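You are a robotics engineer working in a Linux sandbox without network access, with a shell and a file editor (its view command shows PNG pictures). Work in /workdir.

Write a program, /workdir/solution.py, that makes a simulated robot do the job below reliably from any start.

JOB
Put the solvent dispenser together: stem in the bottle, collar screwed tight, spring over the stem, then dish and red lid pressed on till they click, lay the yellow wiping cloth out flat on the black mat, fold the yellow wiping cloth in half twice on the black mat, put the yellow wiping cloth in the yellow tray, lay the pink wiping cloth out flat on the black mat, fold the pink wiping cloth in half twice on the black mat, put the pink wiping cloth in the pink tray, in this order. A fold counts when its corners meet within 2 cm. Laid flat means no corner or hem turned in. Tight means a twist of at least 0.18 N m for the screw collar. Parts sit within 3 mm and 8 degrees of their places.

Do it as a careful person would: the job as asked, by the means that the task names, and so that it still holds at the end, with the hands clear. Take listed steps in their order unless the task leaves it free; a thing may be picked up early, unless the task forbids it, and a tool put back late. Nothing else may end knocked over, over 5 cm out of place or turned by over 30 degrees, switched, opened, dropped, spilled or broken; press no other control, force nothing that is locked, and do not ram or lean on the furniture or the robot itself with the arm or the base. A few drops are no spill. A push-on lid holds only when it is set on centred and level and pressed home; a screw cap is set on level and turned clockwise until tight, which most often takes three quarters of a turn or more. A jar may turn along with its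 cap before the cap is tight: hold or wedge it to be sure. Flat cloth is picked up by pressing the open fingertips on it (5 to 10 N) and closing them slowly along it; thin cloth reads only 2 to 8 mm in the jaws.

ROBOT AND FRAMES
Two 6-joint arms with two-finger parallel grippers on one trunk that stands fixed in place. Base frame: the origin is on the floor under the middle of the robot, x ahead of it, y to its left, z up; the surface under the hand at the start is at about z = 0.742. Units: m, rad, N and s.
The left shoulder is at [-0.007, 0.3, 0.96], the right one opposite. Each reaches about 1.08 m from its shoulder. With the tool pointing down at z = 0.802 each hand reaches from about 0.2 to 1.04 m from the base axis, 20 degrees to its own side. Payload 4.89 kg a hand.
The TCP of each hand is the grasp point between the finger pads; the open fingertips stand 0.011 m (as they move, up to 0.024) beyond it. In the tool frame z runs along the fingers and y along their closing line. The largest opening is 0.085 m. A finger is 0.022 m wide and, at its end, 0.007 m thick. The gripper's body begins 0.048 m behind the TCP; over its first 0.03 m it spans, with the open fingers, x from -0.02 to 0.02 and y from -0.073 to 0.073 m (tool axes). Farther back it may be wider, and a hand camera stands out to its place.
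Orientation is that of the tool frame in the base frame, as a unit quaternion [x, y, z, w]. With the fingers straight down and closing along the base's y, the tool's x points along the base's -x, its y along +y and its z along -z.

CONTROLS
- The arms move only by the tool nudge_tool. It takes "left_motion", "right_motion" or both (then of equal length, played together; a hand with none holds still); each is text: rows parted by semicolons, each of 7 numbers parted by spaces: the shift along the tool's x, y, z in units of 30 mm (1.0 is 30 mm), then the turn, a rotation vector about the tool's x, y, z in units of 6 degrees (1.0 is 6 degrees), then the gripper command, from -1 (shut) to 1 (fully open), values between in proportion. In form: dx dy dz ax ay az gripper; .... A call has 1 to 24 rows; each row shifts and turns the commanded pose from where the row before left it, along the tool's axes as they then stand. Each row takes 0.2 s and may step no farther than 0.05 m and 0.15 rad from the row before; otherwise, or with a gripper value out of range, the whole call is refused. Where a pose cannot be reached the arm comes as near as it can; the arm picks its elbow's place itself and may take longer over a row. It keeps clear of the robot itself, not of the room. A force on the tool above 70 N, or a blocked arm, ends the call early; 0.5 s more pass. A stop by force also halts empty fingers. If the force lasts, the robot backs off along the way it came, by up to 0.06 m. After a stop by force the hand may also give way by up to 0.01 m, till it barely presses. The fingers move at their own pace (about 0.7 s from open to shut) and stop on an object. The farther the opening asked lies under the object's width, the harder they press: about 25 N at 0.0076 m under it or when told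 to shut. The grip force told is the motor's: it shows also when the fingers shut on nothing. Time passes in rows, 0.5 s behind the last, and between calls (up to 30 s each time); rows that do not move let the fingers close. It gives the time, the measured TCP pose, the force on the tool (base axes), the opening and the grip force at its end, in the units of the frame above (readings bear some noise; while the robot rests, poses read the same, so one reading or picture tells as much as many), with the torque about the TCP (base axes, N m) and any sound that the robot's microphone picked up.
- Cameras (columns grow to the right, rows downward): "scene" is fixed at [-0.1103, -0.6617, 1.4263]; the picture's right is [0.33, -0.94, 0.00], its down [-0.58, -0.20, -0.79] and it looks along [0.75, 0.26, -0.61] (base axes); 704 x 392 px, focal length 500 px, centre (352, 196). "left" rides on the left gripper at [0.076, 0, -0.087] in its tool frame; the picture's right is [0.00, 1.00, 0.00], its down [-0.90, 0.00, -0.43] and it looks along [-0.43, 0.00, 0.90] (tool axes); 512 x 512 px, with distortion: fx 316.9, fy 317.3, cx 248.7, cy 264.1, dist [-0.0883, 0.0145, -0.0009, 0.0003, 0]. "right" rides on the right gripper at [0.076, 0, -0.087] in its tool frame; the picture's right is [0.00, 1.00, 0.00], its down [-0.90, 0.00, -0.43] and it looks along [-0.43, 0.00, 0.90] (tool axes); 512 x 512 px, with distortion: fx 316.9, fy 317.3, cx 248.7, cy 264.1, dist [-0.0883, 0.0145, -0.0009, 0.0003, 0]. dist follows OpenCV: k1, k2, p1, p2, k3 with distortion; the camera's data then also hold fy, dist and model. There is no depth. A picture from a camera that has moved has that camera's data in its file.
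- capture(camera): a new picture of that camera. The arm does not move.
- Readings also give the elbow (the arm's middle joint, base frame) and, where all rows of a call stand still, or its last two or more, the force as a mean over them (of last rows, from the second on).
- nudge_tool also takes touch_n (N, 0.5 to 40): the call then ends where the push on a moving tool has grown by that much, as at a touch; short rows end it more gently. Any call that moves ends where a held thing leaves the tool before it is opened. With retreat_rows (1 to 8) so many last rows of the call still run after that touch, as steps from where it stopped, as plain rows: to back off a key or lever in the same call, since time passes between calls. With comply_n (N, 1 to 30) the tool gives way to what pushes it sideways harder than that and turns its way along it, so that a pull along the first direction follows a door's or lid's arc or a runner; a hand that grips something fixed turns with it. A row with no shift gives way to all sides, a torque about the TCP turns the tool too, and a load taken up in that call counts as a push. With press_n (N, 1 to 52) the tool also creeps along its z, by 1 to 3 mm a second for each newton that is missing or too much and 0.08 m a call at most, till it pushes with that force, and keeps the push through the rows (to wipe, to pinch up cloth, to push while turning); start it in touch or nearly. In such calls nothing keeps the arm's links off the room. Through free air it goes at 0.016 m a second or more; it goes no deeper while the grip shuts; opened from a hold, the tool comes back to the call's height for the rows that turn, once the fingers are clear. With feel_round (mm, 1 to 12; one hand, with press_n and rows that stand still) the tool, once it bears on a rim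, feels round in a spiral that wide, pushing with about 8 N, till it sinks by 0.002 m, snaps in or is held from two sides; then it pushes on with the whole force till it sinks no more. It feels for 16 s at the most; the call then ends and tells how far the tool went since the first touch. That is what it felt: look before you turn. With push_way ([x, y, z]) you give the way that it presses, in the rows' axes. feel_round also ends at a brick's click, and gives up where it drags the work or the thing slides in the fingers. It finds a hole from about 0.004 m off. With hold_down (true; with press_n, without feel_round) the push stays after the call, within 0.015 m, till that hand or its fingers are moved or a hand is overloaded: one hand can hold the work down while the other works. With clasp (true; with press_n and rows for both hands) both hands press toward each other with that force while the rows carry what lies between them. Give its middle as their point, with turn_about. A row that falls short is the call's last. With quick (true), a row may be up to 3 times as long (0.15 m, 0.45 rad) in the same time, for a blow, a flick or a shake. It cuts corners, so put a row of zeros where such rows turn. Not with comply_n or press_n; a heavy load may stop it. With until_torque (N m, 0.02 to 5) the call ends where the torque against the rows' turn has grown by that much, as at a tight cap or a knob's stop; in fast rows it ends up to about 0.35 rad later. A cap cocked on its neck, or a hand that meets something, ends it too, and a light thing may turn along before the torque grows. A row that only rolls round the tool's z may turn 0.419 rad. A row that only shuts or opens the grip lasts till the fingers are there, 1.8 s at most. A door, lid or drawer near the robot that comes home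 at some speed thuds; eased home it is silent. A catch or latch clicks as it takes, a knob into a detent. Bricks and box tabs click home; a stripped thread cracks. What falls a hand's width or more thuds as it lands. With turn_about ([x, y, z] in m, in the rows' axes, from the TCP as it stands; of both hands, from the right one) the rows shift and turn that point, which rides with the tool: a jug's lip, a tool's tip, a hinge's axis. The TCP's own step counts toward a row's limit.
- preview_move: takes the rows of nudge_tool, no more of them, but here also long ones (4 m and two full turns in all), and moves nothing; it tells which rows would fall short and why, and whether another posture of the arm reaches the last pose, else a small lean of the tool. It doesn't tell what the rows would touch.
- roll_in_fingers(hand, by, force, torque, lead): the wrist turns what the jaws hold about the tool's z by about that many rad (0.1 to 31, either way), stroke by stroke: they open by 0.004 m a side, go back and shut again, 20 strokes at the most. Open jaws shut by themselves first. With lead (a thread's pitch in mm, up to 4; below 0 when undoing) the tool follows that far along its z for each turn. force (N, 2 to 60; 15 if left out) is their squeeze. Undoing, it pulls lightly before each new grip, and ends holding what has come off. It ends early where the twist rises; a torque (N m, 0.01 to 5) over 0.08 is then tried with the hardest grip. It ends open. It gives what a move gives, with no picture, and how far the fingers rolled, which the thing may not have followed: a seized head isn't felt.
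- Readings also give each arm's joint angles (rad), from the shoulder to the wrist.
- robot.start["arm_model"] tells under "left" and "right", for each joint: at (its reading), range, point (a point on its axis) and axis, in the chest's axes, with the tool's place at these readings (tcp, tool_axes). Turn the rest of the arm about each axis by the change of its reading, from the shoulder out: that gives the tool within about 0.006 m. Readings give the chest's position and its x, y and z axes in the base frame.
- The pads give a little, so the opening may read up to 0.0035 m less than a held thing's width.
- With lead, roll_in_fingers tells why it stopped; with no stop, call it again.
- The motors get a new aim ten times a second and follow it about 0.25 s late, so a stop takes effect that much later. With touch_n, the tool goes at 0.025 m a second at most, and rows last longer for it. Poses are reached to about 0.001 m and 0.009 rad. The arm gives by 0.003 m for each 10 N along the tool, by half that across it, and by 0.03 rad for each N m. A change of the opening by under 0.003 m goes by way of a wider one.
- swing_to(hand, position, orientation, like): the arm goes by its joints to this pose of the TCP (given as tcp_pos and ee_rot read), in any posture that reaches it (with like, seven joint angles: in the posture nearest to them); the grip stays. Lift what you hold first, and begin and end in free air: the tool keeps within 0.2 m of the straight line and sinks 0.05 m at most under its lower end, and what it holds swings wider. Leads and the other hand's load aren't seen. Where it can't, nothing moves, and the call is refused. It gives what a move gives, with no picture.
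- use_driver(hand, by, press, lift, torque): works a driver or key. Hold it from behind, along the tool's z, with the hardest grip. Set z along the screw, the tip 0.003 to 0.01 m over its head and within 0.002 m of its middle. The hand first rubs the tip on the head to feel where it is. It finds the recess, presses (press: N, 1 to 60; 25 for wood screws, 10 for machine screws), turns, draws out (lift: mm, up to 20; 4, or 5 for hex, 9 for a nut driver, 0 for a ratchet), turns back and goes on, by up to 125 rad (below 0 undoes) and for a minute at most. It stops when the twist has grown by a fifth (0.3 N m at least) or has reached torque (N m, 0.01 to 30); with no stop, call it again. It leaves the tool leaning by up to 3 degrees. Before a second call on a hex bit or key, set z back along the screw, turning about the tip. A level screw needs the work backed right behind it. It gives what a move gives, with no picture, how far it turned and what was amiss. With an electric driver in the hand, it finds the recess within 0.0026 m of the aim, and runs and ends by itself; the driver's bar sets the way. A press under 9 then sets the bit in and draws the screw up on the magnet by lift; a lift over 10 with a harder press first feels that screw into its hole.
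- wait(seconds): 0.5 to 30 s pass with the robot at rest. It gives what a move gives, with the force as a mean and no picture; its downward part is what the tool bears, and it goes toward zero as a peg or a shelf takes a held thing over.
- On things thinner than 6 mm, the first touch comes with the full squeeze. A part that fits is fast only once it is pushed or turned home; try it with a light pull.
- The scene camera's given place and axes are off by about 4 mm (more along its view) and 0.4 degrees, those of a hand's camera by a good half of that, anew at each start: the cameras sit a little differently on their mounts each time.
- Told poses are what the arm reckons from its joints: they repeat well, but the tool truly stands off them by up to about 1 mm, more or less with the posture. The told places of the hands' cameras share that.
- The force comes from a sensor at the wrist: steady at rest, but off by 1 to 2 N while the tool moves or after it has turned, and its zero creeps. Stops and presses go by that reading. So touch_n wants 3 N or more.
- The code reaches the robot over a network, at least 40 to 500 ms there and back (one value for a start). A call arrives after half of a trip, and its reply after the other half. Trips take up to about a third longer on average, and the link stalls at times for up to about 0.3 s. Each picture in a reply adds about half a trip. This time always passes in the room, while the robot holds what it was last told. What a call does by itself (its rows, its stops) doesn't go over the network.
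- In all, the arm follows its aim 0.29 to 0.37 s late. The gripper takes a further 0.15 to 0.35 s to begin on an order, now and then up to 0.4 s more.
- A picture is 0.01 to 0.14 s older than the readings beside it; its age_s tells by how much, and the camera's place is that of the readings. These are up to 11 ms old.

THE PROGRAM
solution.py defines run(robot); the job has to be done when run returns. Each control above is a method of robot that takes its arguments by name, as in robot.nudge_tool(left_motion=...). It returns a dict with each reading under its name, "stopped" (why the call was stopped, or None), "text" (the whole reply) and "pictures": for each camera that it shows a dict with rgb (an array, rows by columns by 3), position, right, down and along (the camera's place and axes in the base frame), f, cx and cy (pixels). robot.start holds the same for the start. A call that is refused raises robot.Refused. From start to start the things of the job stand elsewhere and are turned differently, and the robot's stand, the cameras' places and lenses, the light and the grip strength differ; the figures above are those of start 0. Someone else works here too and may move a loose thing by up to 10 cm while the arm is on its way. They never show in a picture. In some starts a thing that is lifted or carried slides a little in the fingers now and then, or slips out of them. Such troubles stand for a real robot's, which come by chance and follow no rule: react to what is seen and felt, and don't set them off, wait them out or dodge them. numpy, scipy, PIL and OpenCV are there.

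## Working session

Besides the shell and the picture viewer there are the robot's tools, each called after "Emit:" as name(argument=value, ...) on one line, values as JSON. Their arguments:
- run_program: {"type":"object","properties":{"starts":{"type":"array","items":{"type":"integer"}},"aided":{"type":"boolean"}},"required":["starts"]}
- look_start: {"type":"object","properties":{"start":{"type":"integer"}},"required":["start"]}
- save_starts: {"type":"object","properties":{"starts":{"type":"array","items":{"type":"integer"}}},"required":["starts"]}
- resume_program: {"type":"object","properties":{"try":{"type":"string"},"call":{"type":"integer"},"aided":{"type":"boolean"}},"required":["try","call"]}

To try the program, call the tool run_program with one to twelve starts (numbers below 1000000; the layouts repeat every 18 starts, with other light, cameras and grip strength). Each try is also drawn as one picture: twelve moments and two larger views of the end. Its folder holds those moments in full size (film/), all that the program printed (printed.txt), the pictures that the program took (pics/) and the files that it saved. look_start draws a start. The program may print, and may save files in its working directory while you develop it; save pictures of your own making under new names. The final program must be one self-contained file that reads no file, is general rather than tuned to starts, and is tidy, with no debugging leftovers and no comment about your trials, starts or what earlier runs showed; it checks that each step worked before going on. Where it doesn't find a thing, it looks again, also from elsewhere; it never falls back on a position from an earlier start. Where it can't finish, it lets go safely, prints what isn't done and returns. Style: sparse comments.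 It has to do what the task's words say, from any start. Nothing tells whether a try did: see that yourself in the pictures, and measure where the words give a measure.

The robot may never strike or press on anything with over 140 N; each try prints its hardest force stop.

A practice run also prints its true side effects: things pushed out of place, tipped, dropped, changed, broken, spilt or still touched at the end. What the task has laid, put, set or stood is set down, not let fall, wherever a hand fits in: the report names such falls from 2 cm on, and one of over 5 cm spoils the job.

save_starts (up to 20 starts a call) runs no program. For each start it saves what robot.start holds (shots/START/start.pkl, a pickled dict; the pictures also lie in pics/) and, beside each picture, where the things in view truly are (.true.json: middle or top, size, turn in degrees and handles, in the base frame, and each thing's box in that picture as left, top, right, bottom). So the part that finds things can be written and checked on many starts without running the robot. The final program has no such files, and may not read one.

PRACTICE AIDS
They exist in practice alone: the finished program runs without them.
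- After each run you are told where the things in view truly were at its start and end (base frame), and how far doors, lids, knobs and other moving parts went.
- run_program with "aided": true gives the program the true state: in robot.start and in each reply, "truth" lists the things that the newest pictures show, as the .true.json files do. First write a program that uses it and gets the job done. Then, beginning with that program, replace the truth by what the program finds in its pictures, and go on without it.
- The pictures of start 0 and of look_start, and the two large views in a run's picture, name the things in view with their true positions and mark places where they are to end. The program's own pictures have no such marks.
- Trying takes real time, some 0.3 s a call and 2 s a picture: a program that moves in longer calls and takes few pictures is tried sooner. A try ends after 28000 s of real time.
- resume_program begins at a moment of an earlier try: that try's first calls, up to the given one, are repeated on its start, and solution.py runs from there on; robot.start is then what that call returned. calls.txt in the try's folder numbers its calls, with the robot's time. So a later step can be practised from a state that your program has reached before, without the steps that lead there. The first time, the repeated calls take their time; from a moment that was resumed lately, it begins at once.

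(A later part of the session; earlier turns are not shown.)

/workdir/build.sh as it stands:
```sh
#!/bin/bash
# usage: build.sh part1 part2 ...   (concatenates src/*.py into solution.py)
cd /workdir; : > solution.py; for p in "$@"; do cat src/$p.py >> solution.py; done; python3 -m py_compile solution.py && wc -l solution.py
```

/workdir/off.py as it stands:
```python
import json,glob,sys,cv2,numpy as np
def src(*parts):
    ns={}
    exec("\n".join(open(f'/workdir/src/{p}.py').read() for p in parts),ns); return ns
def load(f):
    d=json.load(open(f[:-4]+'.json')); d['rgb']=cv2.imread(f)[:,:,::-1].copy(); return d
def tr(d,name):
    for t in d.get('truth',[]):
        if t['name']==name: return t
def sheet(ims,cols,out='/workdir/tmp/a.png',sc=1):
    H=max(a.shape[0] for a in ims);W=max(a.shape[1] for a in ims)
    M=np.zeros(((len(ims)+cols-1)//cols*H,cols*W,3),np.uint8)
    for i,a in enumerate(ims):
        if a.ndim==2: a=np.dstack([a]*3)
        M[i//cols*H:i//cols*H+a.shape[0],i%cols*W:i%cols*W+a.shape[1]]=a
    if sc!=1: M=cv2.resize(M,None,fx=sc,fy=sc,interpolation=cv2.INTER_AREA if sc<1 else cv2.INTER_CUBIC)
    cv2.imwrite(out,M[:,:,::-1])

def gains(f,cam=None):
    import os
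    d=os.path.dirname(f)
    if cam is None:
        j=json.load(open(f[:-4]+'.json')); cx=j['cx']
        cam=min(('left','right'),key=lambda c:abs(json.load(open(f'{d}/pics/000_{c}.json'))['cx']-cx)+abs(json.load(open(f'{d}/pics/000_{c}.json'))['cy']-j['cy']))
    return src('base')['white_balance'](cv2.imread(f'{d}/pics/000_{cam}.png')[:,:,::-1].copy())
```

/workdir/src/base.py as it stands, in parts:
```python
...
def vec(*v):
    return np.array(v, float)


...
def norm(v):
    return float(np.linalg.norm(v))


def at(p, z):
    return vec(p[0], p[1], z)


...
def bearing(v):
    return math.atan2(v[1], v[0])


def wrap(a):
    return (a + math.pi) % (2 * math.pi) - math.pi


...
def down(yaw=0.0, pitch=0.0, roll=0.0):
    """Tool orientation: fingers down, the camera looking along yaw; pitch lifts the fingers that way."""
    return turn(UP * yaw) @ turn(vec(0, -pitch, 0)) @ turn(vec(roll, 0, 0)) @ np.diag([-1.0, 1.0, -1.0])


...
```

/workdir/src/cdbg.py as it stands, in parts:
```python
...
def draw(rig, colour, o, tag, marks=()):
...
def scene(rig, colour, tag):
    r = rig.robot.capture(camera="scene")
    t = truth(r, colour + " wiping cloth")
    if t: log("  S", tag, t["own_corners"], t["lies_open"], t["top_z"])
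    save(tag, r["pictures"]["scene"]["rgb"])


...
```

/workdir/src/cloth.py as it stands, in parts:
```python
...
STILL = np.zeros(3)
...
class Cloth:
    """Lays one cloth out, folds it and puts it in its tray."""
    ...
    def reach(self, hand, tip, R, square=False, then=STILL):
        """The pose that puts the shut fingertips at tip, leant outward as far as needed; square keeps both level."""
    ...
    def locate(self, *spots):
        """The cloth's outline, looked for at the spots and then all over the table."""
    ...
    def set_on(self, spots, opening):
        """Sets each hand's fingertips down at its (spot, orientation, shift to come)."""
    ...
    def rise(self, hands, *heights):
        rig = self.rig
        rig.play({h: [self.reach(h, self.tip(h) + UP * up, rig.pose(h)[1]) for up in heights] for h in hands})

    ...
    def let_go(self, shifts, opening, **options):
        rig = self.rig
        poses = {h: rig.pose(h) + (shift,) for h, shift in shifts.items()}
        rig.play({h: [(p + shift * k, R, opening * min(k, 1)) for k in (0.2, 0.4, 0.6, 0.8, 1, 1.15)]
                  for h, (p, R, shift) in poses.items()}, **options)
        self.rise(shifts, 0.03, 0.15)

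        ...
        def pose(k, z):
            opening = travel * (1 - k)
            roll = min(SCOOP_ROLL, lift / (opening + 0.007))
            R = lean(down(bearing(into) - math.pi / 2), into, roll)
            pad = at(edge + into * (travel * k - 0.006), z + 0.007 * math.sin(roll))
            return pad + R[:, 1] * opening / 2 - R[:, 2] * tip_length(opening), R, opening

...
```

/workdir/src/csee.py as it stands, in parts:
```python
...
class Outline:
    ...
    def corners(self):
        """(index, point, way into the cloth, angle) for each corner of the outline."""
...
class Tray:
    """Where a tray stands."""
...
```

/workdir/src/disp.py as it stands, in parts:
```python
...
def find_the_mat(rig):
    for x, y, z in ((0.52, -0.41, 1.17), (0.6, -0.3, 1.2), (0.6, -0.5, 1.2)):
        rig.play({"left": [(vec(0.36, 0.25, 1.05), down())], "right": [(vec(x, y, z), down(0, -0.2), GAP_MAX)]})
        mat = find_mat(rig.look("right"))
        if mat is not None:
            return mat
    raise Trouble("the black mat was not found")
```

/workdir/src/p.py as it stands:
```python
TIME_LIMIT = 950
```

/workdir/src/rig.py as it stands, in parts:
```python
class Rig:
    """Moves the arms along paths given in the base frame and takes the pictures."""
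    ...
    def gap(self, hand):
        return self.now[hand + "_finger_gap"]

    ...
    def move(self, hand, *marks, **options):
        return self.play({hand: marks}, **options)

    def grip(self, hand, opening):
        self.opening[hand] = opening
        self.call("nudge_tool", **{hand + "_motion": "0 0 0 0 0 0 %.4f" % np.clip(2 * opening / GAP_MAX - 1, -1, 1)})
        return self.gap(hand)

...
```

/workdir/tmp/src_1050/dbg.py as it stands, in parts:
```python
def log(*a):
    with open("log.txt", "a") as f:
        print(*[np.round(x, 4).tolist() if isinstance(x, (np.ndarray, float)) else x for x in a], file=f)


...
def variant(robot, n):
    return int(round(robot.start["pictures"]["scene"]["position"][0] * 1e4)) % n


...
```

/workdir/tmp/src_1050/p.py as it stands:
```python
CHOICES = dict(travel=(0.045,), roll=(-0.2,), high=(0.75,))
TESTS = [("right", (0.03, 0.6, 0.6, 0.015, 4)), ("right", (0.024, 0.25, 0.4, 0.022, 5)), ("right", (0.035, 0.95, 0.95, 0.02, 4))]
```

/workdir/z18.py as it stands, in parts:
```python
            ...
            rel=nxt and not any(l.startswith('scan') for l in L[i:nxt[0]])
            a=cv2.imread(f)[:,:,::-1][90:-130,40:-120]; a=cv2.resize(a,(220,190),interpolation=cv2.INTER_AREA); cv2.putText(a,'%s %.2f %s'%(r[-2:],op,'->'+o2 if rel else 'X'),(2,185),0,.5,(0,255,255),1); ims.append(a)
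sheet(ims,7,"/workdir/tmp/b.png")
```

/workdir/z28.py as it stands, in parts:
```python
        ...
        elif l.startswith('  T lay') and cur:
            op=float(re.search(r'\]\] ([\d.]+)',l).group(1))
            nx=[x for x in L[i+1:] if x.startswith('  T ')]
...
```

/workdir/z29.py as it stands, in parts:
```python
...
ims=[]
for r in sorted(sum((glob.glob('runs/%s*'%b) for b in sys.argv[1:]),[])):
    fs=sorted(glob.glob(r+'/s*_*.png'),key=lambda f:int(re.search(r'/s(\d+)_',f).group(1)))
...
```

View /workdir/tmp/a.png

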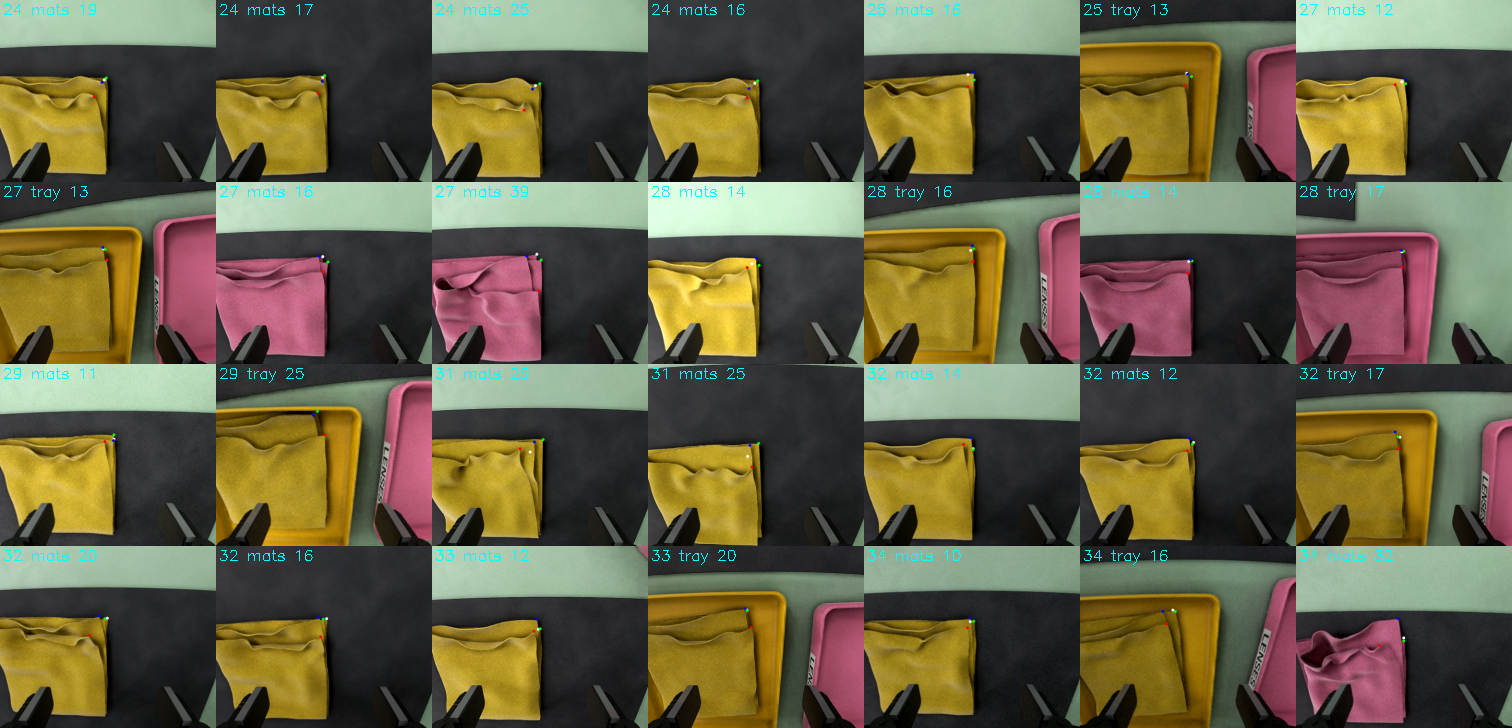

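```bash
cd /workdir
cat > src/x15.py <<'E'


def run(robot):
    rig = Rig(robot)
    mat = find_the_mat(rig)
    rig.wall = mat[0] + 0.445
    c = Cloth(rig, mat, "yellow", [])
    c.tray = Tray(np.array([[5, 5, 0], [5, 6, 0], [6, 6, 0], [6, 5, 0.]]))
    v = variant(robot, 6)
    for g in [(5, 2), (4, 1), (3, 6), (2, 4), (1, 3), (3.5, 2.5)][v]:
        g /= 1000
        o = c.locate(mat + vec(0.0, 0.3, 0))
        _, p, into, angle = max(o.corners(), key=lambda k: norm(k[1] - o.middle))
        spot, R = p + into * 0.05, down(wrap(2 * bearing(into)) / 2)
        draw(rig, "yellow", o, "heap", [spot])
        c.set_on({"right": (spot, R, STILL)}, 0.04)
        p, R = rig.pose("right")
        rig.move("right", *[(p, R, 0.04 + (g - 0.04) * k) for k in (0, 0, 0.2, 0.4, 0.6, 0.8, 1, 1, 1, 1)], press_n=7)
        say = lambda tag: log("G", g, tag, rig.gap("right"), rig.now["right_grip_force"], rig.now["stopped"] or "")
        say("closed")
        c.rise(["right"], 0.012)
        say("12mm")
        c.rise(["right"], 0.36)
        say("up")
        scene(rig, "yellow", "up")
        robot.wait(seconds=3)
        scene(rig, "yellow", "up2")
        rig.move("right", c.reach("right", at(spot - vec(0.0, 0.1, 0), 0.9), R), c.reach("right", at(spot - vec(-0.03, 0.15, 0), 0.77), R))
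        say("down")
        c.let_go({"right": STILL}, 0.04)
    o = c.locate(mat + vec(0.0, 0.3, 0))
    draw(rig, "yellow", o, "heap")
    for g in (4, 3, 2, 1):
        rig.grip("right", 0.02)
        rig.grip("right", g / 1000)
        log("EMPTY", g, rig.gap("right"), rig.now["right_grip_force"])
E
./build.sh base see csee rig dbg cdbg disp cloth x15
```

```text
1894 solution.py
```

Emit:
run_program(starts=[666,684,702,643,661,679], aided=true)

```text
start 666: the program ran to its end; ended at 71 s after 40 calls; force stops 0; side effects: none; picture: runs/035_start666/film.png
truly, at the start (base frame, m): pump stem middle [0.967, -0.609, 0.751], turned 172.0 degrees; bronze spring middle [0.89, -0.495, 0.748], turned 4.0 degrees; screw collar middle [0.825, -0.502, 0.749], turned 12.0 degrees; steel dish middle [0.868, -0.578, 0.749], turned 90.0 degrees; red dust lid middle [0.947, -0.46, 0.748], turned 152.0 degrees; yellow wiping cloth middle [0.534, -0.106, 0.755], its own corners [[0.466, -0.011, 0.74], [0.477, -0.12, 0.741], [0.483, -0.166, 0.755], [0.662, -0.058, 0.741]], 33% lying open; black mat top [0.6, -0.435, 0.742], turned -90.0 degrees; yellow tray top [0.517, -0.729, 0.744], turned -86.0 degrees; pink wiping cloth middle [0.79, -0.099, 0.758], its own corners [[0.779, -0.095, 0.741], [0.834, -0.173, 0.779], [0.75, -0.104, 0.774], [0.823, -0.014, 0.741]], 25% lying open; pink tray top [0.766, -0.727, 0.744], turned -90.0 degrees; brass thumb nut middle [0.545, 0.067, 0.748], turned -90.0 degrees; brass thumb nut middle [0.607, 0.067, 0.748], turned -90.0 degrees; mist hood middle [0.545, 0.128, 0.765], turned -90.0 degrees; mist hood middle [0.607, 0.128, 0.765], turned -90.0 degrees; red link plug middle [0.67, 0.13, 0.752],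 turned -90.0 degrees; blue battery cell middle [0.75, 0.064, 0.753], turned -90.0 degrees
truly, at the end (base frame, m): pump stem middle [0.967, -0.609, 0.751], turned 172.0 degrees; bronze spring middle [0.89, -0.495, 0.748], turned 4.0 degrees; screw collar middle [0.825, -0.502, 0.749], turned 12.0 degrees; steel dish middle [0.868, -0.578, 0.749], turned 90.0 degrees; red dust lid middle [0.947, -0.46, 0.748], turned 152.0 degrees; yellow wiping cloth middle [0.548, -0.359, 0.768], its own corners [[0.534, -0.293, 0.751], [0.601, -0.326, 0.749], [0.541, -0.308, 0.743], [0.594, -0.368, 0.743]], 13% lying open; black mat top [0.6, -0.435, 0.742], turned -90.0 degrees; yellow tray top [0.517, -0.729, 0.744], turned -86.0 degrees; pink wiping cloth middle [0.79, -0.099, 0.758], its own corners [[0.779, -0.095, 0.741], [0.834, -0.173, 0.779], [0.75, -0.104, 0.774], [0.823, -0.014, 0.741]], 25% lying open; pink tray top [0.766, -0.727, 0.744], turned -90.0 degrees; mist hood middle [0.545, 0.128, 0.765], turned -90.0 degrees; mist hood middle [0.545, 0.19, 0.765], turned -90.0 degrees; mist hood middle [0.607, 0.128, 0.765], turned -90.0 degrees; brass thumb nut middle [0.545, 0.067, 0.748], turned -90.0 degrees; mist hood middle [0.607, 0.19, 0.765], turned -90.0 degrees; brass thumb nut middle [0.607, 0.067, 0.748], turned -90.0 degrees

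start 684: the program ran to its end; ended at 74 s after 40 calls; force stops 0; side effects: none; picture: runs/035_start684/film.png
truly, at the start (base frame, m): pump stem middle [0.967, -0.609, 0.751], turned 172.0 degrees; bronze spring middle [0.89, -0.495, 0.748], turned 4.0 degrees; screw collar middle [0.825, -0.502, 0.749], turned 12.0 degrees; steel dish middle [0.868, -0.578, 0.749], turned 90.0 degrees; red dust lid middle [0.947, -0.46, 0.748], turned 152.0 degrees; yellow wiping cloth middle [0.534, -0.106, 0.755], its own corners [[0.466, -0.011, 0.74], [0.477, -0.12, 0.741], [0.483, -0.166, 0.755], [0.662, -0.058, 0.741]], 33% lying open; black mat top [0.6, -0.435, 0.742], turned -90.0 degrees; yellow tray top [0.517, -0.729, 0.744], turned -86.0 degrees; pink wiping cloth middle [0.79, -0.099, 0.758], its own corners [[0.779, -0.095, 0.741], [0.834, -0.173, 0.779], [0.75, -0.104, 0.774], [0.823, -0.014, 0.741]], 25% lying open; pink tray top [0.766, -0.727, 0.744], turned -90.0 degrees; brass thumb nut middle [0.545, 0.067, 0.748], turned -90.0 degrees; mist hood middle [0.545, 0.128, 0.765], turned -90.0 degrees; yellow tray middle [0.517, -0.729, 0.755], turned -86.0 degrees; brass thumb nut middle [0.607, 0.067, 0.748], turned -90.0 degrees; mist hood middle [0.607, 0.128, 0.765], turned -90.0 degrees; mist hood middle [0.545, 0.19, 0.765], turned -90.0 degrees
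truly, at the end (base frame, m): pump stem middle [0.967, -0.609, 0.751], turned 172.0 degrees; bronze spring middle [0.89, -0.495, 0.748], turned 4.0 degrees; screw collar middle [0.825, -0.502, 0.749], turned 12.0 degrees; steel dish middle [0.868, -0.578, 0.749], turned 90.0 degrees; red dust lid middle [0.947, -0.46, 0.748], turned 152.0 degrees; yellow wiping cloth middle [0.533, -0.366, 0.765], its own corners [[0.48, -0.303, 0.748], [0.539, -0.315, 0.748], [0.441, -0.319, 0.743], [0.604, -0.369, 0.743]], 16% lying open; black mat top [0.6, -0.435, 0.742], turned -90.0 degrees; yellow tray top [0.517, -0.729, 0.744], turned -86.0 degrees; pink wiping cloth middle [0.79, -0.099, 0.758], its own corners [[0.779, -0.095, 0.741], [0.834, -0.173, 0.779], [0.75, -0.104, 0.774], [0.823, -0.014, 0.741]], 25% lying open; pink tray top [0.766, -0.727, 0.744], turned -90.0 degrees; mist hood middle [0.545, 0.128, 0.765], turned -90.0 degrees; mist hood middle [0.545, 0.19, 0.765], turned -90.0 degrees; mist hood middle [0.607, 0.128, 0.765], turned -90.0 degrees; brass thumb nut middle [0.545, 0.067, 0.748], turned -90.0 degrees; mist hood middle [0.607, 0.19, 0.765], turned -90.0 degrees; brass thumb nut middle [0.607, 0.067, 0.748], turned -90.0 degrees

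start 702: the program ran to its end; ended at 68 s after 40 calls; force stops 0; side effects: none; picture: runs/035_start702/film.png
truly, at the start (base frame, m): pump stem middle [0.967, -0.609, 0.751], turned 172.0 degrees; bronze spring middle [0.89, -0.495, 0.748], turned 4.0 degrees; screw collar middle [0.825, -0.502, 0.749], turned 12.0 degrees; steel dish middle [0.868, -0.578, 0.749], turned 90.0 degrees; red dust lid middle [0.947, -0.46, 0.748], turned 152.0 degrees; yellow wiping cloth middle [0.534, -0.106, 0.755], its own corners [[0.466, -0.011, 0.74], [0.477, -0.12, 0.741], [0.483, -0.166, 0.755], [0.662, -0.058, 0.741]], 33% lying open; black mat top [0.6, -0.435, 0.742], turned -90.0 degrees; yellow tray top [0.517, -0.729, 0.744], turned -86.0 degrees; pink wiping cloth middle [0.79, -0.099, 0.758], its own corners [[0.779, -0.095, 0.741], [0.834, -0.173, 0.779], [0.75, -0.104, 0.774], [0.823, -0.014, 0.741]], 25% lying open; pink tray top [0.766, -0.727, 0.744], turned -90.0 degrees; mist hood middle [0.545, 0.128, 0.765], turned -90.0 degrees; brass thumb nut middle [0.545, 0.067, 0.748], turned -90.0 degrees; mist hood middle [0.607, 0.128, 0.765], turned -90.0 degrees; brass thumb nut middle [0.607, 0.067, 0.748], turned -90.0 degrees; mist hood middle [0.545, 0.19, 0.765], turned -90.0 degrees; mist hood middle [0.607, 0.19, 0.765], turned -90.0 degrees
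truly, at the end (base frame, m): pump stem middle [0.967, -0.609, 0.751], turned 172.0 degrees; bronze spring middle [0.89, -0.495, 0.748], turned 4.0 degrees; screw collar middle [0.825, -0.502, 0.749], turned 12.0 degrees; steel dish middle [0.868, -0.578, 0.749], turned 90.0 degrees; red dust lid middle [0.947, -0.46, 0.748], turned 152.0 degrees; yellow wiping cloth middle [0.551, -0.351, 0.762], its own corners [[0.497, -0.307, 0.743], [0.514, -0.304, 0.744], [0.608, -0.316, 0.743], [0.501, -0.307, 0.743]], 18% lying open; black mat top [0.6, -0.435, 0.742], turned -90.0 degrees; yellow tray top [0.517, -0.729, 0.744], turned -86.0 degrees; pink wiping cloth middle [0.79, -0.099, 0.758], its own corners [[0.779, -0.095, 0.741], [0.834, -0.173, 0.779], [0.75, -0.104, 0.774], [0.823, -0.014, 0.741]], 25% lying open; pink tray top [0.766, -0.727, 0.744], turned -90.0 degrees; mist hood middle [0.545, 0.128, 0.765], turned -90.0 degrees; mist hood middle [0.545, 0.19, 0.765], turned -90.0 degrees; mist hood middle [0.607, 0.128, 0.765], turned -90.0 degrees; brass thumb nut middle [0.545, 0.067, 0.748], turned -90.0 degrees; mist hood middle [0.607, 0.19, 0.765], turned -90.0 degrees; brass thumb nut middle [0.607, 0.067, 0.748], turned -90.0 degrees

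start 643: the program ran to its end; ended at 78 s after 40 calls; force stops 0; side effects: none; picture: runs/035_start643/film.png
truly, at the start (base frame, m): pump stem middle [0.886, -0.233, 0.751], turned 169.0 degrees; bronze spring middle [0.777, -0.287, 0.748], turned -23.0 degrees; screw collar middle [0.829, -0.593, 0.749], turned -56.0 degrees; steel dish middle [0.874, -0.338, 0.749], turned 174.0 degrees; red dust lid middle [0.926, -0.456, 0.748], turned 153.0 degrees; yellow wiping cloth middle [0.513, -0.213, 0.756], its own corners [[0.465, -0.128, 0.746], [0.452, -0.229, 0.741], [0.46, -0.273, 0.749], [0.643, -0.163, 0.741]], 34% lying open; black mat top [0.55, -0.485, 0.742], turned -90.0 degrees; yellow tray top [0.485, -0.771, 0.744], turned -93.0 degrees; pink wiping cloth middle [0.765, -0.183, 0.762], its own corners [[0.783, -0.186, 0.746], [0.797, -0.268, 0.764], [0.741, -0.188, 0.799], [0.791, -0.073, 0.741]], 27% lying open; pink tray top [0.731, -0.778, 0.744], turned -83.0 degrees; mist hood middle [0.495, 0.078, 0.765], turned -90.0 degrees; brass thumb nut middle [0.495, 0.017, 0.748], turned -90.0 degrees; mist hood middle [0.557, 0.078, 0.765], turned -90.0 degrees; brass thumb nut middle [0.557, 0.017, 0.748], turned -90.0 degrees; mist hood middle [0.495, 0.14, 0.765], turned -90.0 degrees; mist hood middle [0.557, 0.14, 0.765], turned -90.0 degrees
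truly, at the end (base frame, m): pump stem middle [0.886, -0.233, 0.751], turned 169.0 degrees; bronze spring middle [0.777, -0.287, 0.748], turned -23.0 degrees; screw collar middle [0.829, -0.593, 0.749], turned -56.0 degrees; steel dish middle [0.874, -0.338, 0.749], turned 174.0 degrees; red dust lid middle [0.926, -0.456, 0.748], turned 153.0 degrees; yellow wiping cloth middle [0.539, -0.44, 0.762], its own corners [[0.481, -0.44, 0.78], [0.498, -0.395, 0.748], [0.487, -0.375, 0.762], [0.574, -0.384, 0.749]], 19% lying open; black mat top [0.55, -0.485, 0.742], turned -90.0 degrees; yellow tray top [0.485, -0.771, 0.744], turned -93.0 degrees; pink wiping cloth middle [0.765, -0.183, 0.762], its own corners [[0.783, -0.186, 0.746], [0.797, -0.268, 0.764], [0.741, -0.188, 0.799], [0.791, -0.073, 0.741]], 27% lying open; pink tray top [0.731, -0.778, 0.744], turned -83.0 degrees; mist hood middle [0.495, 0.14, 0.765], turned -90.0 degrees; mist hood middle [0.495, 0.078, 0.765], turned -90.0 degrees; mist hood middle [0.557, 0.14, 0.765], turned -90.0 degrees; mist hood middle [0.557, 0.078, 0.765], turned -90.0 degrees; brass thumb nut middle [0.495, 0.017, 0.748], turned -90.0 degrees; brass thumb nut middle [0.557, 0.017, 0.748], turned -90.0 degrees

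start 661: the program ran to its end; ended at 76 s after 38 calls; force stops 0; side effects: none; picture: runs/035_start661/film.png
truly, at the start (base frame, m): pump stem middle [0.886, -0.233, 0.751], turned 169.0 degrees; bronze spring middle [0.777, -0.287, 0.748], turned -23.0 degrees; screw collar middle [0.829, -0.593, 0.749], turned -56.0 degrees; steel dish middle [0.874, -0.338, 0.749], turned 174.0 degrees; red dust lid middle [0.926, -0.456, 0.748], turned 153.0 degrees; yellow wiping cloth middle [0.513, -0.213, 0.756], its own corners [[0.465, -0.128, 0.746], [0.452, -0.229, 0.741], [0.46, -0.273, 0.749], [0.643, -0.163, 0.741]], 34% lying open; black mat top [0.55, -0.485, 0.742], turned -90.0 degrees; yellow tray top [0.485, -0.771, 0.744], turned -93.0 degrees; pink wiping cloth middle [0.765, -0.183, 0.762], its own corners [[0.783, -0.186, 0.746], [0.797, -0.268, 0.764], [0.741, -0.188, 0.799], [0.791, -0.073, 0.741]], 27% lying open; pink tray top [0.731, -0.778, 0.744], turned -83.0 degrees; mist hood middle [0.557, 0.078, 0.765], turned -90.0 degrees; brass thumb nut middle [0.557, 0.017, 0.748], turned -90.0 degrees; mist hood middle [0.495, 0.078, 0.765], turned -90.0 degrees; brass thumb nut middle [0.495, 0.017, 0.748], turned -90.0 degrees; red link plug middle [0.62, 0.08, 0.752], turned -90.0 degrees; mist hood middle [0.557, 0.14, 0.765], turned -90.0 degrees
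truly, at the end (base frame, m): pump stem middle [0.886, -0.233, 0.751], turned 169.0 degrees; bronze spring middle [0.777, -0.287, 0.748], turned -23.0 degrees; screw collar middle [0.829, -0.593, 0.749], turned -56.0 degrees; steel dish middle [0.874, -0.338, 0.749], turned 174.0 degrees; red dust lid middle [0.926, -0.456, 0.748], turned 153.0 degrees; yellow wiping cloth middle [0.491, -0.312, 0.759], its own corners [[0.487, -0.27, 0.775], [0.483, -0.255, 0.751], [0.497, -0.285, 0.741], [0.51, -0.262, 0.745]], 21% lying open; black mat top [0.55, -0.485, 0.742], turned -90.0 degrees; yellow tray top [0.485, -0.771, 0.744], turned -93.0 degrees; pink wiping cloth middle [0.765, -0.183, 0.762], its own corners [[0.783, -0.186, 0.746], [0.797, -0.268, 0.764], [0.741, -0.188, 0.799], [0.791, -0.073, 0.741]], 27% lying open; pink tray top [0.731, -0.778, 0.744], turned -83.0 degrees; mist hood middle [0.495, 0.14, 0.765], turned -90.0 degrees; mist hood middle [0.557, 0.14, 0.765], turned -90.0 degrees; mist hood middle [0.495, 0.078, 0.765], turned -90.0 degrees; mist hood middle [0.557, 0.078, 0.765], turned -90.0 degrees; brass thumb nut middle [0.495, 0.017, 0.748], turned -90.0 degrees; red link plug middle [0.62, 0.08, 0.752], turned -90.0 degrees

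start 679: the program ran to its end; ended at 71 s after 38 calls; force stops 0; side effects: none; picture: runs/035_start679/film.png
truly, at the start (base frame, m): pump stem middle [0.886, -0.233, 0.751], turned 169.0 degrees; bronze spring middle [0.777, -0.287, 0.748], turned -23.0 degrees; screw collar middle [0.829, -0.593, 0.749], turned -56.0 degrees; steel dish middle [0.874, -0.338, 0.749], turned 174.0 degrees; red dust lid middle [0.926, -0.456, 0.748], turned 153.0 degrees; yellow wiping cloth middle [0.513, -0.213, 0.756], its own corners [[0.465, -0.128, 0.746], [0.452, -0.229, 0.741], [0.46, -0.273, 0.749], [0.643, -0.163, 0.741]], 34% lying open; black mat top [0.55, -0.485, 0.742], turned -90.0 degrees; yellow tray top [0.485, -0.771, 0.744], turned -93.0 degrees; pink wiping cloth middle [0.765, -0.183, 0.762], its own corners [[0.783, -0.186, 0.746], [0.797, -0.268, 0.764], [0.741, -0.188, 0.799], [0.791, -0.073, 0.741]], 27% lying open; pink tray top [0.731, -0.778, 0.744], turned -83.0 degrees; mist hood middle [0.495, 0.078, 0.765], turned -90.0 degrees; brass thumb nut middle [0.495, 0.017, 0.748], turned -90.0 degrees; mist hood middle [0.557, 0.078, 0.765], turned -90.0 degrees; brass thumb nut middle [0.557, 0.017, 0.748], turned -90.0 degrees; yellow tray middle [0.485, -0.771, 0.755], turned -93.0 degrees; mist hood middle [0.495, 0.14, 0.765], turned -90.0 degrees
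truly, at the end (base frame, m): pump stem middle [0.886, -0.233, 0.751], turned 169.0 degrees; bronze spring middle [0.777, -0.287, 0.748], turned -23.0 degrees; screw collar middle [0.829, -0.593, 0.749], turned -56.0 degrees; steel dish middle [0.874, -0.338, 0.749], turned 174.0 degrees; red dust lid middle [0.926, -0.456, 0.748], turned 153.0 degrees; yellow wiping cloth middle [0.567, -0.334, 0.763], its own corners [[0.593, -0.259, 0.75], [0.517, -0.354, 0.743], [0.551, -0.303, 0.741], [0.644, -0.296, 0.746]], 20% lying open; black mat top [0.55, -0.485, 0.742], turned -90.0 degrees; pink wiping cloth middle [0.765, -0.183, 0.762], its own corners [[0.783, -0.186, 0.746], [0.797, -0.268, 0.764], [0.741, -0.188, 0.799], [0.791, -0.073, 0.741]], 27% lying open; pink tray top [0.731, -0.778, 0.744], turned -83.0 degrees; mist hood middle [0.495, 0.14, 0.765], turned -90.0 degrees; mist hood middle [0.557, 0.14, 0.765], turned -90.0 degrees; mist hood middle [0.495, 0.078, 0.765], turned -90.0 degrees; mist hood middle [0.557, 0.078, 0.765], turned -90.0 degrees; brass thumb nut middle [0.495, 0.017, 0.748], turned -90.0 degrees; red link plug middle [0.62, 0.08, 0.752], turned -90.0 degrees; brass thumb nut middle [0.557, 0.017, 0.748], turned -90.0 degrees
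```

```bash
cd /workdir; for r in runs/035*; do echo $r; grep -E "^(G|EMPTY|  S)" $r/log.txt | cut -c1-160; done
```

```text
runs/035_start643
G 0.002 closed 0.0104 19.6 
G 0.002 12mm 0.0043 9.5 
G 0.002 up 0.0043 9.0 
  S up [[0.455, -0.123, 1.108], [0.489, -0.183, 0.979], [0.48, -0.212, 0.851], [0.516, -0.174, 0.98]] 0.14 1.133
  S up2 [[0.455, -0.123, 1.108], [0.49, -0.188, 0.978], [0.493, -0.227, 0.851], [0.517, -0.175, 0.98]] 0.14 1.133
G 0.002 down 0.0043 9.7 
G 0.004 closed 0.0076 16.8 
G 0.004 12mm 0.0065 13.6 
G 0.004 up 0.005 2.9 
  S up [[0.469, -0.273, 1.13], [0.459, -0.264, 1.052], [0.464, -0.272, 0.964], [0.539, -0.263, 1.003]] 0.12 1.14
  S up2 [[0.469, -0.273, 1.13], [0.459, -0.262, 1.051], [0.462, -0.276, 0.964], [0.538, -0.265, 1.003]] 0.12 1.14
G 0.004 down 0.005 3.6 
EMPTY 4 0.0043 0.1
EMPTY 3 0.0025 0.1
EMPTY 2 0.0011 0.0
EMPTY 1 0.0 19.5
runs/035_start661
G 0.003 closed 0.01 23.4 
G 0.003 12mm 0.0084 20.1 
G 0.003 up 0.008 19.9 
  S up [[0.436, -0.127, 1.111], [0.478, -0.166, 0.972], [0.506, -0.226, 0.849], [0.496, -0.184, 0.978]] 0.16 1.133
  S up2 [[0.436, -0.127, 1.111], [0.479, -0.165, 0.972], [0.494, -0.225, 0.849], [0.494, -0.183, 0.978]] 0.16 1.133
G 0.003 down 0.008 19.2 
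G 0.006 closed 0.0068 3.2 
G 0.006 12mm 0.006 0.2 
G 0.006 up 0.0056 0.0 stopped in row 3 (right hand): the held thing left the tool; the commanded pose is now the measured one
  S up [[0.487, -0.27, 0.775], [0.483, -0.255, 0.751], [0.497, -0.285, 0.741], [0.51, -0.262, 0.745]] 0.21 0.797
  S up2 [[0.487, -0.27, 0.775], [0.483, -0.255, 0.751], [0.497, -0.285, 0.741], [0.51, -0.262, 0.745]] 0.21 0.797
G 0.006 down 0.0056 0.0 
EMPTY 4 0.004 0.1
EMPTY 3 0.0024 0.1
EMPTY 2 0.0027 0.0
EMPTY 1 0.0 26.9
runs/035_start666
G 0.002 closed 0.0036 6.5 
G 0.002 12mm 0.0036 7.1 
G 0.002 up 0.0036 6.2 
  S up [[0.454, -0.005, 1.102], [0.554, -0.047, 0.966], [0.488, -0.132, 0.837], [0.544, -0.021, 0.968]] 0.13 1.131
  S up2 [[0.455, -0.005, 1.102], [0.557, -0.054, 0.965], [0.494, -0.127, 0.836], [0.549, -0.026, 0.967]] 0.12 1.131
G 0.002 down 0.0036 5.6 
G 0.004 closed 0.0073 15.4 
G 0.004 12mm 0.0039 2.4 
G 0.004 up 0.0039 1.5 
  S up [[0.514, -0.157, 1.069], [0.574, -0.239, 0.996], [0.532, -0.243, 0.887], [0.581, -0.243, 1.0]] 0.09 1.153
  S up2 [[0.514, -0.157, 1.069], [0.574, -0.239, 0.996], [0.532, -0.244, 0.887], [0.582, -0.242, 1.0]] 0.09 1.153
G 0.004 down 0.0039 1.4 
EMPTY 4 0.0029 0.1
EMPTY 3 0.0021 0.0
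EMPTY 2 0.0021 0.1
EMPTY 1 0.0 31.5
runs/035_start679
G 0.002 closed 0.0084 24.0 
G 0.002 12mm 0.0077 20.5 
G 0.002 up 0.0048 11.1 
  S up [[0.441, -0.121, 1.114], [0.467, -0.13, 1.061], [0.456, -0.222, 0.874], [0.509, -0.164, 0.979]] 0.14 1.133
  S up2 [[0.442, -0.121, 1.114], [0.467, -0.13, 1.061], [0.458, -0.226, 0.874], [0.512, -0.166, 0.978]] 0.14 1.133
G 0.002 down 0.0048 11.4 
G 0.004 closed 0.0033 1.9 
G 0.004 12mm 0.0029 0.1 
G 0.004 up 0.0029 0.0 
  S up [[0.593, -0.259, 0.75], [0.517, -0.354, 0.743], [0.551, -0.303, 0.741], [0.644, -0.296, 0.746]] 0.2 0.814
  S up2 [[0.593, -0.259, 0.75], [0.517, -0.354, 0.743], [0.551, -0.303, 0.741], [0.644, -0.296, 0.746]] 0.2 0.814
G 0.004 down 0.0029 0.1 
EMPTY 4 0.0035 0.0
EMPTY 3 0.0033 0.1
EMPTY 2 0.002 0.0
EMPTY 1 0.0 26.1
runs/035_start684
G 0.002 closed 0.0104 15.9 
G 0.002 12mm 0.0092 13.4 
G 0.002 up 0.0092 13.7 
  S up [[0.431, -0.011, 1.089], [0.56, -0.046, 0.983], [0.457, -0.105, 0.881], [0.584, -0.051, 0.989]] 0.14 1.134
  S up2 [[0.431, -0.011, 1.089], [0.56, -0.049, 0.982], [0.457, -0.102, 0.88], [0.582, -0.05, 0.988]] 0.14 1.134
G 0.002 down 0.0092 13.7 
G 0.004 closed 0.0092 17.7 
G 0.004 12mm 0.0068 11.2 
G 0.004 up 0.0068 9.9 
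  S up [[0.486, -0.146, 1.114], [0.495, -0.179, 1.073], [0.443, -0.226, 0.971], [0.609, -0.22, 1.026]] 0.13 1.16
  S up2 [[0.486, -0.146, 1.114], [0.496, -0.179, 1.073], [0.446, -0.226, 0.97], [0.609, -0.219, 1.025]] 0.13 1.16
G 0.004 down 0.0068 9.9 
EMPTY 4 0.0044 0.0
EMPTY 3 0.0027 0.0
EMPTY 2 0.002 0.0
EMPTY 1 0.0 19.0
runs/035_start702
G 0.0035 closed 0.0053 4.4 
G 0.0035 12mm 0.0043 2.1 
G 0.0035 up 0.0043 1.6 
  S up [[0.45, 0.001, 1.116], [0.512, -0.015, 0.981], [0.505, -0.126, 0.854], [0.502, 0.0, 0.982]] 0.15 1.131
  S up2 [[0.451, 0.001, 1.116], [0.506, -0.016, 0.98], [0.502, -0.127, 0.854], [0.495, -0.002, 0.982]] 0.15 1.131
G 0.0035 down 0.0043 1.9 
G 0.0025 closed 0.0055 12.0 
G 0.0025 12mm 0.0043 8.1 
G 0.0025 up 0.0041 7.2 
  S up [[0.476, -0.158, 1.088], [0.489, -0.17, 1.061], [0.595, -0.194, 1.02], [0.478, -0.175, 1.066]] 0.12 1.152
  S up2 [[0.476, -0.158, 1.088], [0.489, -0.17, 1.061], [0.597, -0.192, 1.02], [0.478, -0.175, 1.065]] 0.11 1.151
G 0.0025 down 0.0041 7.9 
EMPTY 4 0.0036 0.1
EMPTY 3 0.0031 0.1
EMPTY 2 0.0024 0.1
EMPTY 1 0.0 21.4
```

```bash
cd /workdir
cat > z30.py <<'E'
import glob,re,os,sys
from off import *
good,bad=[],[]
for r in sorted(sum((glob.glob('runs/%s*'%b) for b in sys.argv[1:]),[])):
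    fs=sorted(glob.glob(r+'/v*_pre.png'),key=lambda f:int(re.search(r'/v(\d+)',f).group(1)))
    L=open(r+'/log.txt').read().split('\n'); idx=[i for i,l in enumerate(L) if l.startswith('took')]
    for f,i in zip(fs,idx):
        w=L[i].split()
        if w[2]=='0.014' or float(w[3])<.0008: continue
        ln=[float(l.split()[3]) for l in L[:i] if l.startswith('scan')][-1]
        nx=[x for x in L[i+1:] if x.startswith('  T ')]
        if len(nx)<2 or ln<.255: continue
        o1=float(re.search(r'\]\] ([\d.]+)',nx[0]).group(1))
        res=float(re.search(r'\]\] ([\d.]+)',nx[1]).group(1)) if nx[1].startswith('  T lay') else 0
        a=cv2.imread(f)[:,:,::-1]; a=np.ascontiguousarray(a[0:400,140:380]); a=cv2.resize(a,None,fx=.55,fy=.55,interpolation=cv2.INTER_AREA)
        cv2.putText(a,'%s %.2f %s'%(r[-2:],o1,'ok' if res>.78 else 'X'),(2,214),0,.45,(0,255,255),1); (good if res>.78 else bad).append(a)
print(len(good),len(bad))
sheet(good[:22]+[good[0]*0]*(22-len(good[:22]))+bad[:22],11)
E
python3 z30.py 034
```

```text
20 16
```

View /workdir/tmp/a.png

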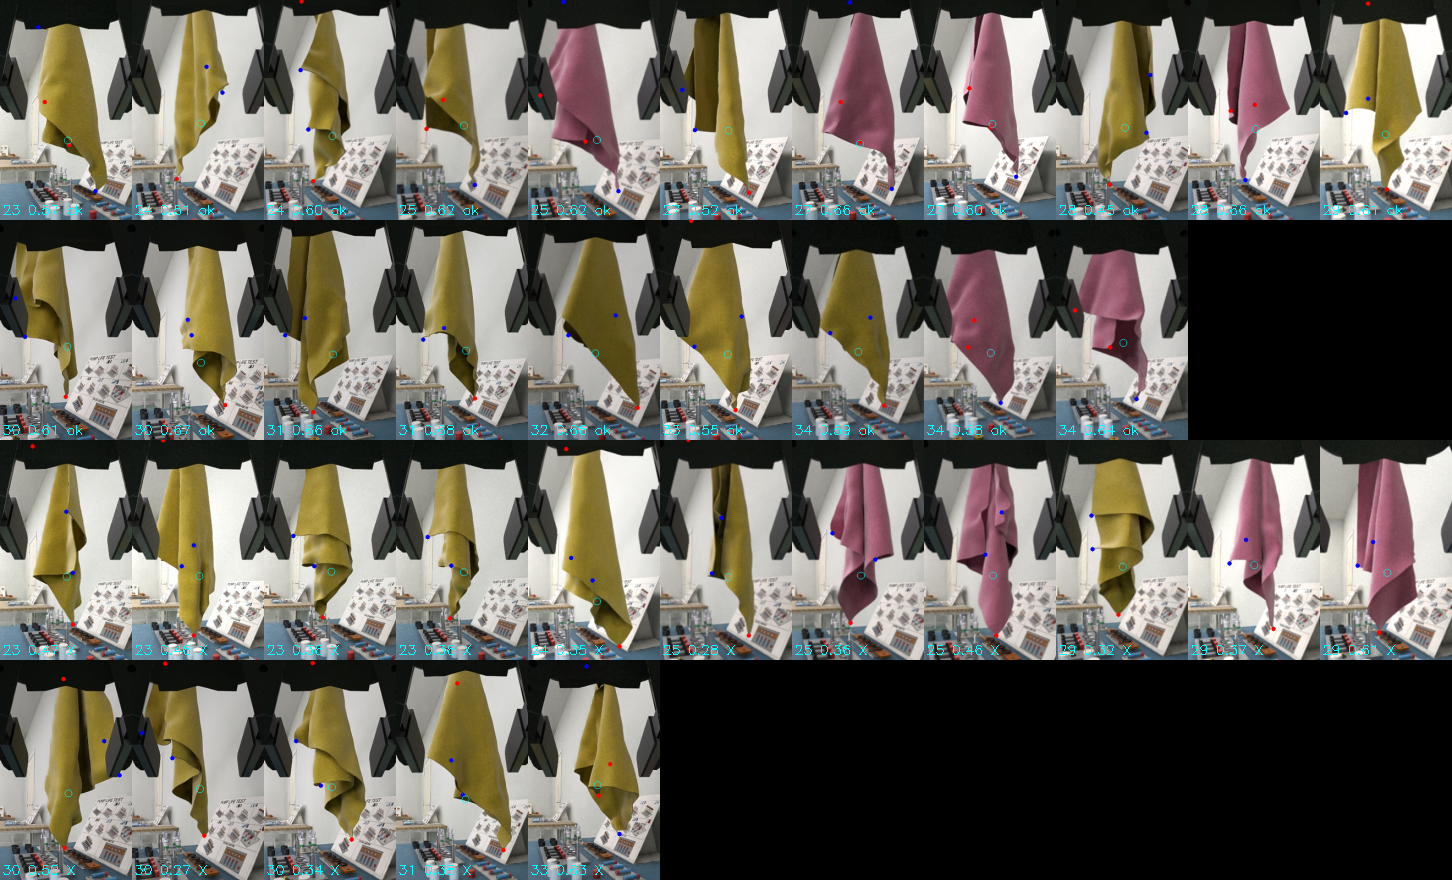

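```bash
cd /workdir && cat z26.py; ls runs/032_start1009 | grep -E "side|top" | head
```

```text
from off import *
import re,os
ns=src('base','see','csee','rig','dbg'); globals().update({k:ns[k] for k in('heading','vec','at','UP','unit')})
N=[]; ns['log']=lambda *a:N.append(round(float(a[1])*1000,2))
ims=[]
tags=sys.argv[2].split(',')
for r in sorted(glob.glob('runs/%s*'%sys.argv[1])):
    fs=sorted(glob.glob(r+'/s*_*.png'),key=lambda f:int(re.search(r'/s(\d+)_',f).group(1)))
    g=gains(fs[0],'right') if fs else 1
    for f in fs:
        tag=f.split('_')[-1][:-4]
        if tag not in tags: continue
        d=json.load(open(f[:-4]+'.json')); 
        ts=[t for t in d['truth'] if 'wiping' in t['name'] and t['lies_open']<.4]
        t=min(ts,key=lambda t:np.linalg.norm(np.array(t['centre'])-d['tcp']))
        C=np.array(t['own_corners']); K=C[np.argmin(C[:,2])]
        v=ns['View'](load(f),g)
        tt=tr(d,t['name'].split()[0]+' tray') or {'top':[5,5,0],'yaw':0}
        tray=ns['Tray'](np.array([at(tt.get('top') or tt['centre'],0)+heading(np.radians(tt['yaw']+45+90*k))*.134 for k in range(4)]))
        skew=tray.skew if 'tray' in tag else 0
        near=tray.middle+ns['turn'](UP*skew)@vec(.07,.07,0) if 'tray' in tag else K
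        N.clear(); Q=ns['layer_corners'](v,t['name'].split()[0],near,skew,tray)
        sp=lambda C:1000*np.linalg.norm((C[:,None]-C)[...,:2],axis=-1).max()
        print(r[-4:],tag,'true %.0f est %.0f'%(sp(C),sp(Q)),N)
        im=np.dstack([ns['layer_corners'].edges*120]*3).astype(np.uint8)
        px=lambda p:tuple(int((0.04-(p-near)@heading(skew+a))/.0005) for a in(np.pi/2,0))
        for c in C: cv2.circle(im,px(c),2,(255,255,255),-1)
        for k,c in enumerate(Q): cv2.circle(im,px(c),4,(255,0,0) if k==0 else (0,255,0),1)
        im=im[:250,:250].copy(); cv2.putText(im,'%s %s %.0f est %.0f'%(r[-4:],tag,sp(C),sp(Q)),(2,245),0,.5,(0,255,255),1); ims.append(im)
sheet(ims,6)
s44_mattop.json
s44_mattop.png
s45_matside.json
s45_matside.png
s48_traytop.json
s48_traytop.png
s49_trayside.json
s49_trayside.png
```

```bash
cd /workdir && sed -i "s/        if tag not in tags: continue/        if tag not in tags: continue/; s/for c in C: cv2.circle(im,px(c),2,(255,255,255),-1)/for c in C: cv2.circle(im,px(v.between(c[None],ns['PACKET_Z'])[0]),2,(255,255,255),-1)/; s/sheet(ims,6)/sheet(ims,7,sc=.85)/" z26.py && python3 z26.py 034 matside,trayside >/dev/null
```

```text
(no output)
```

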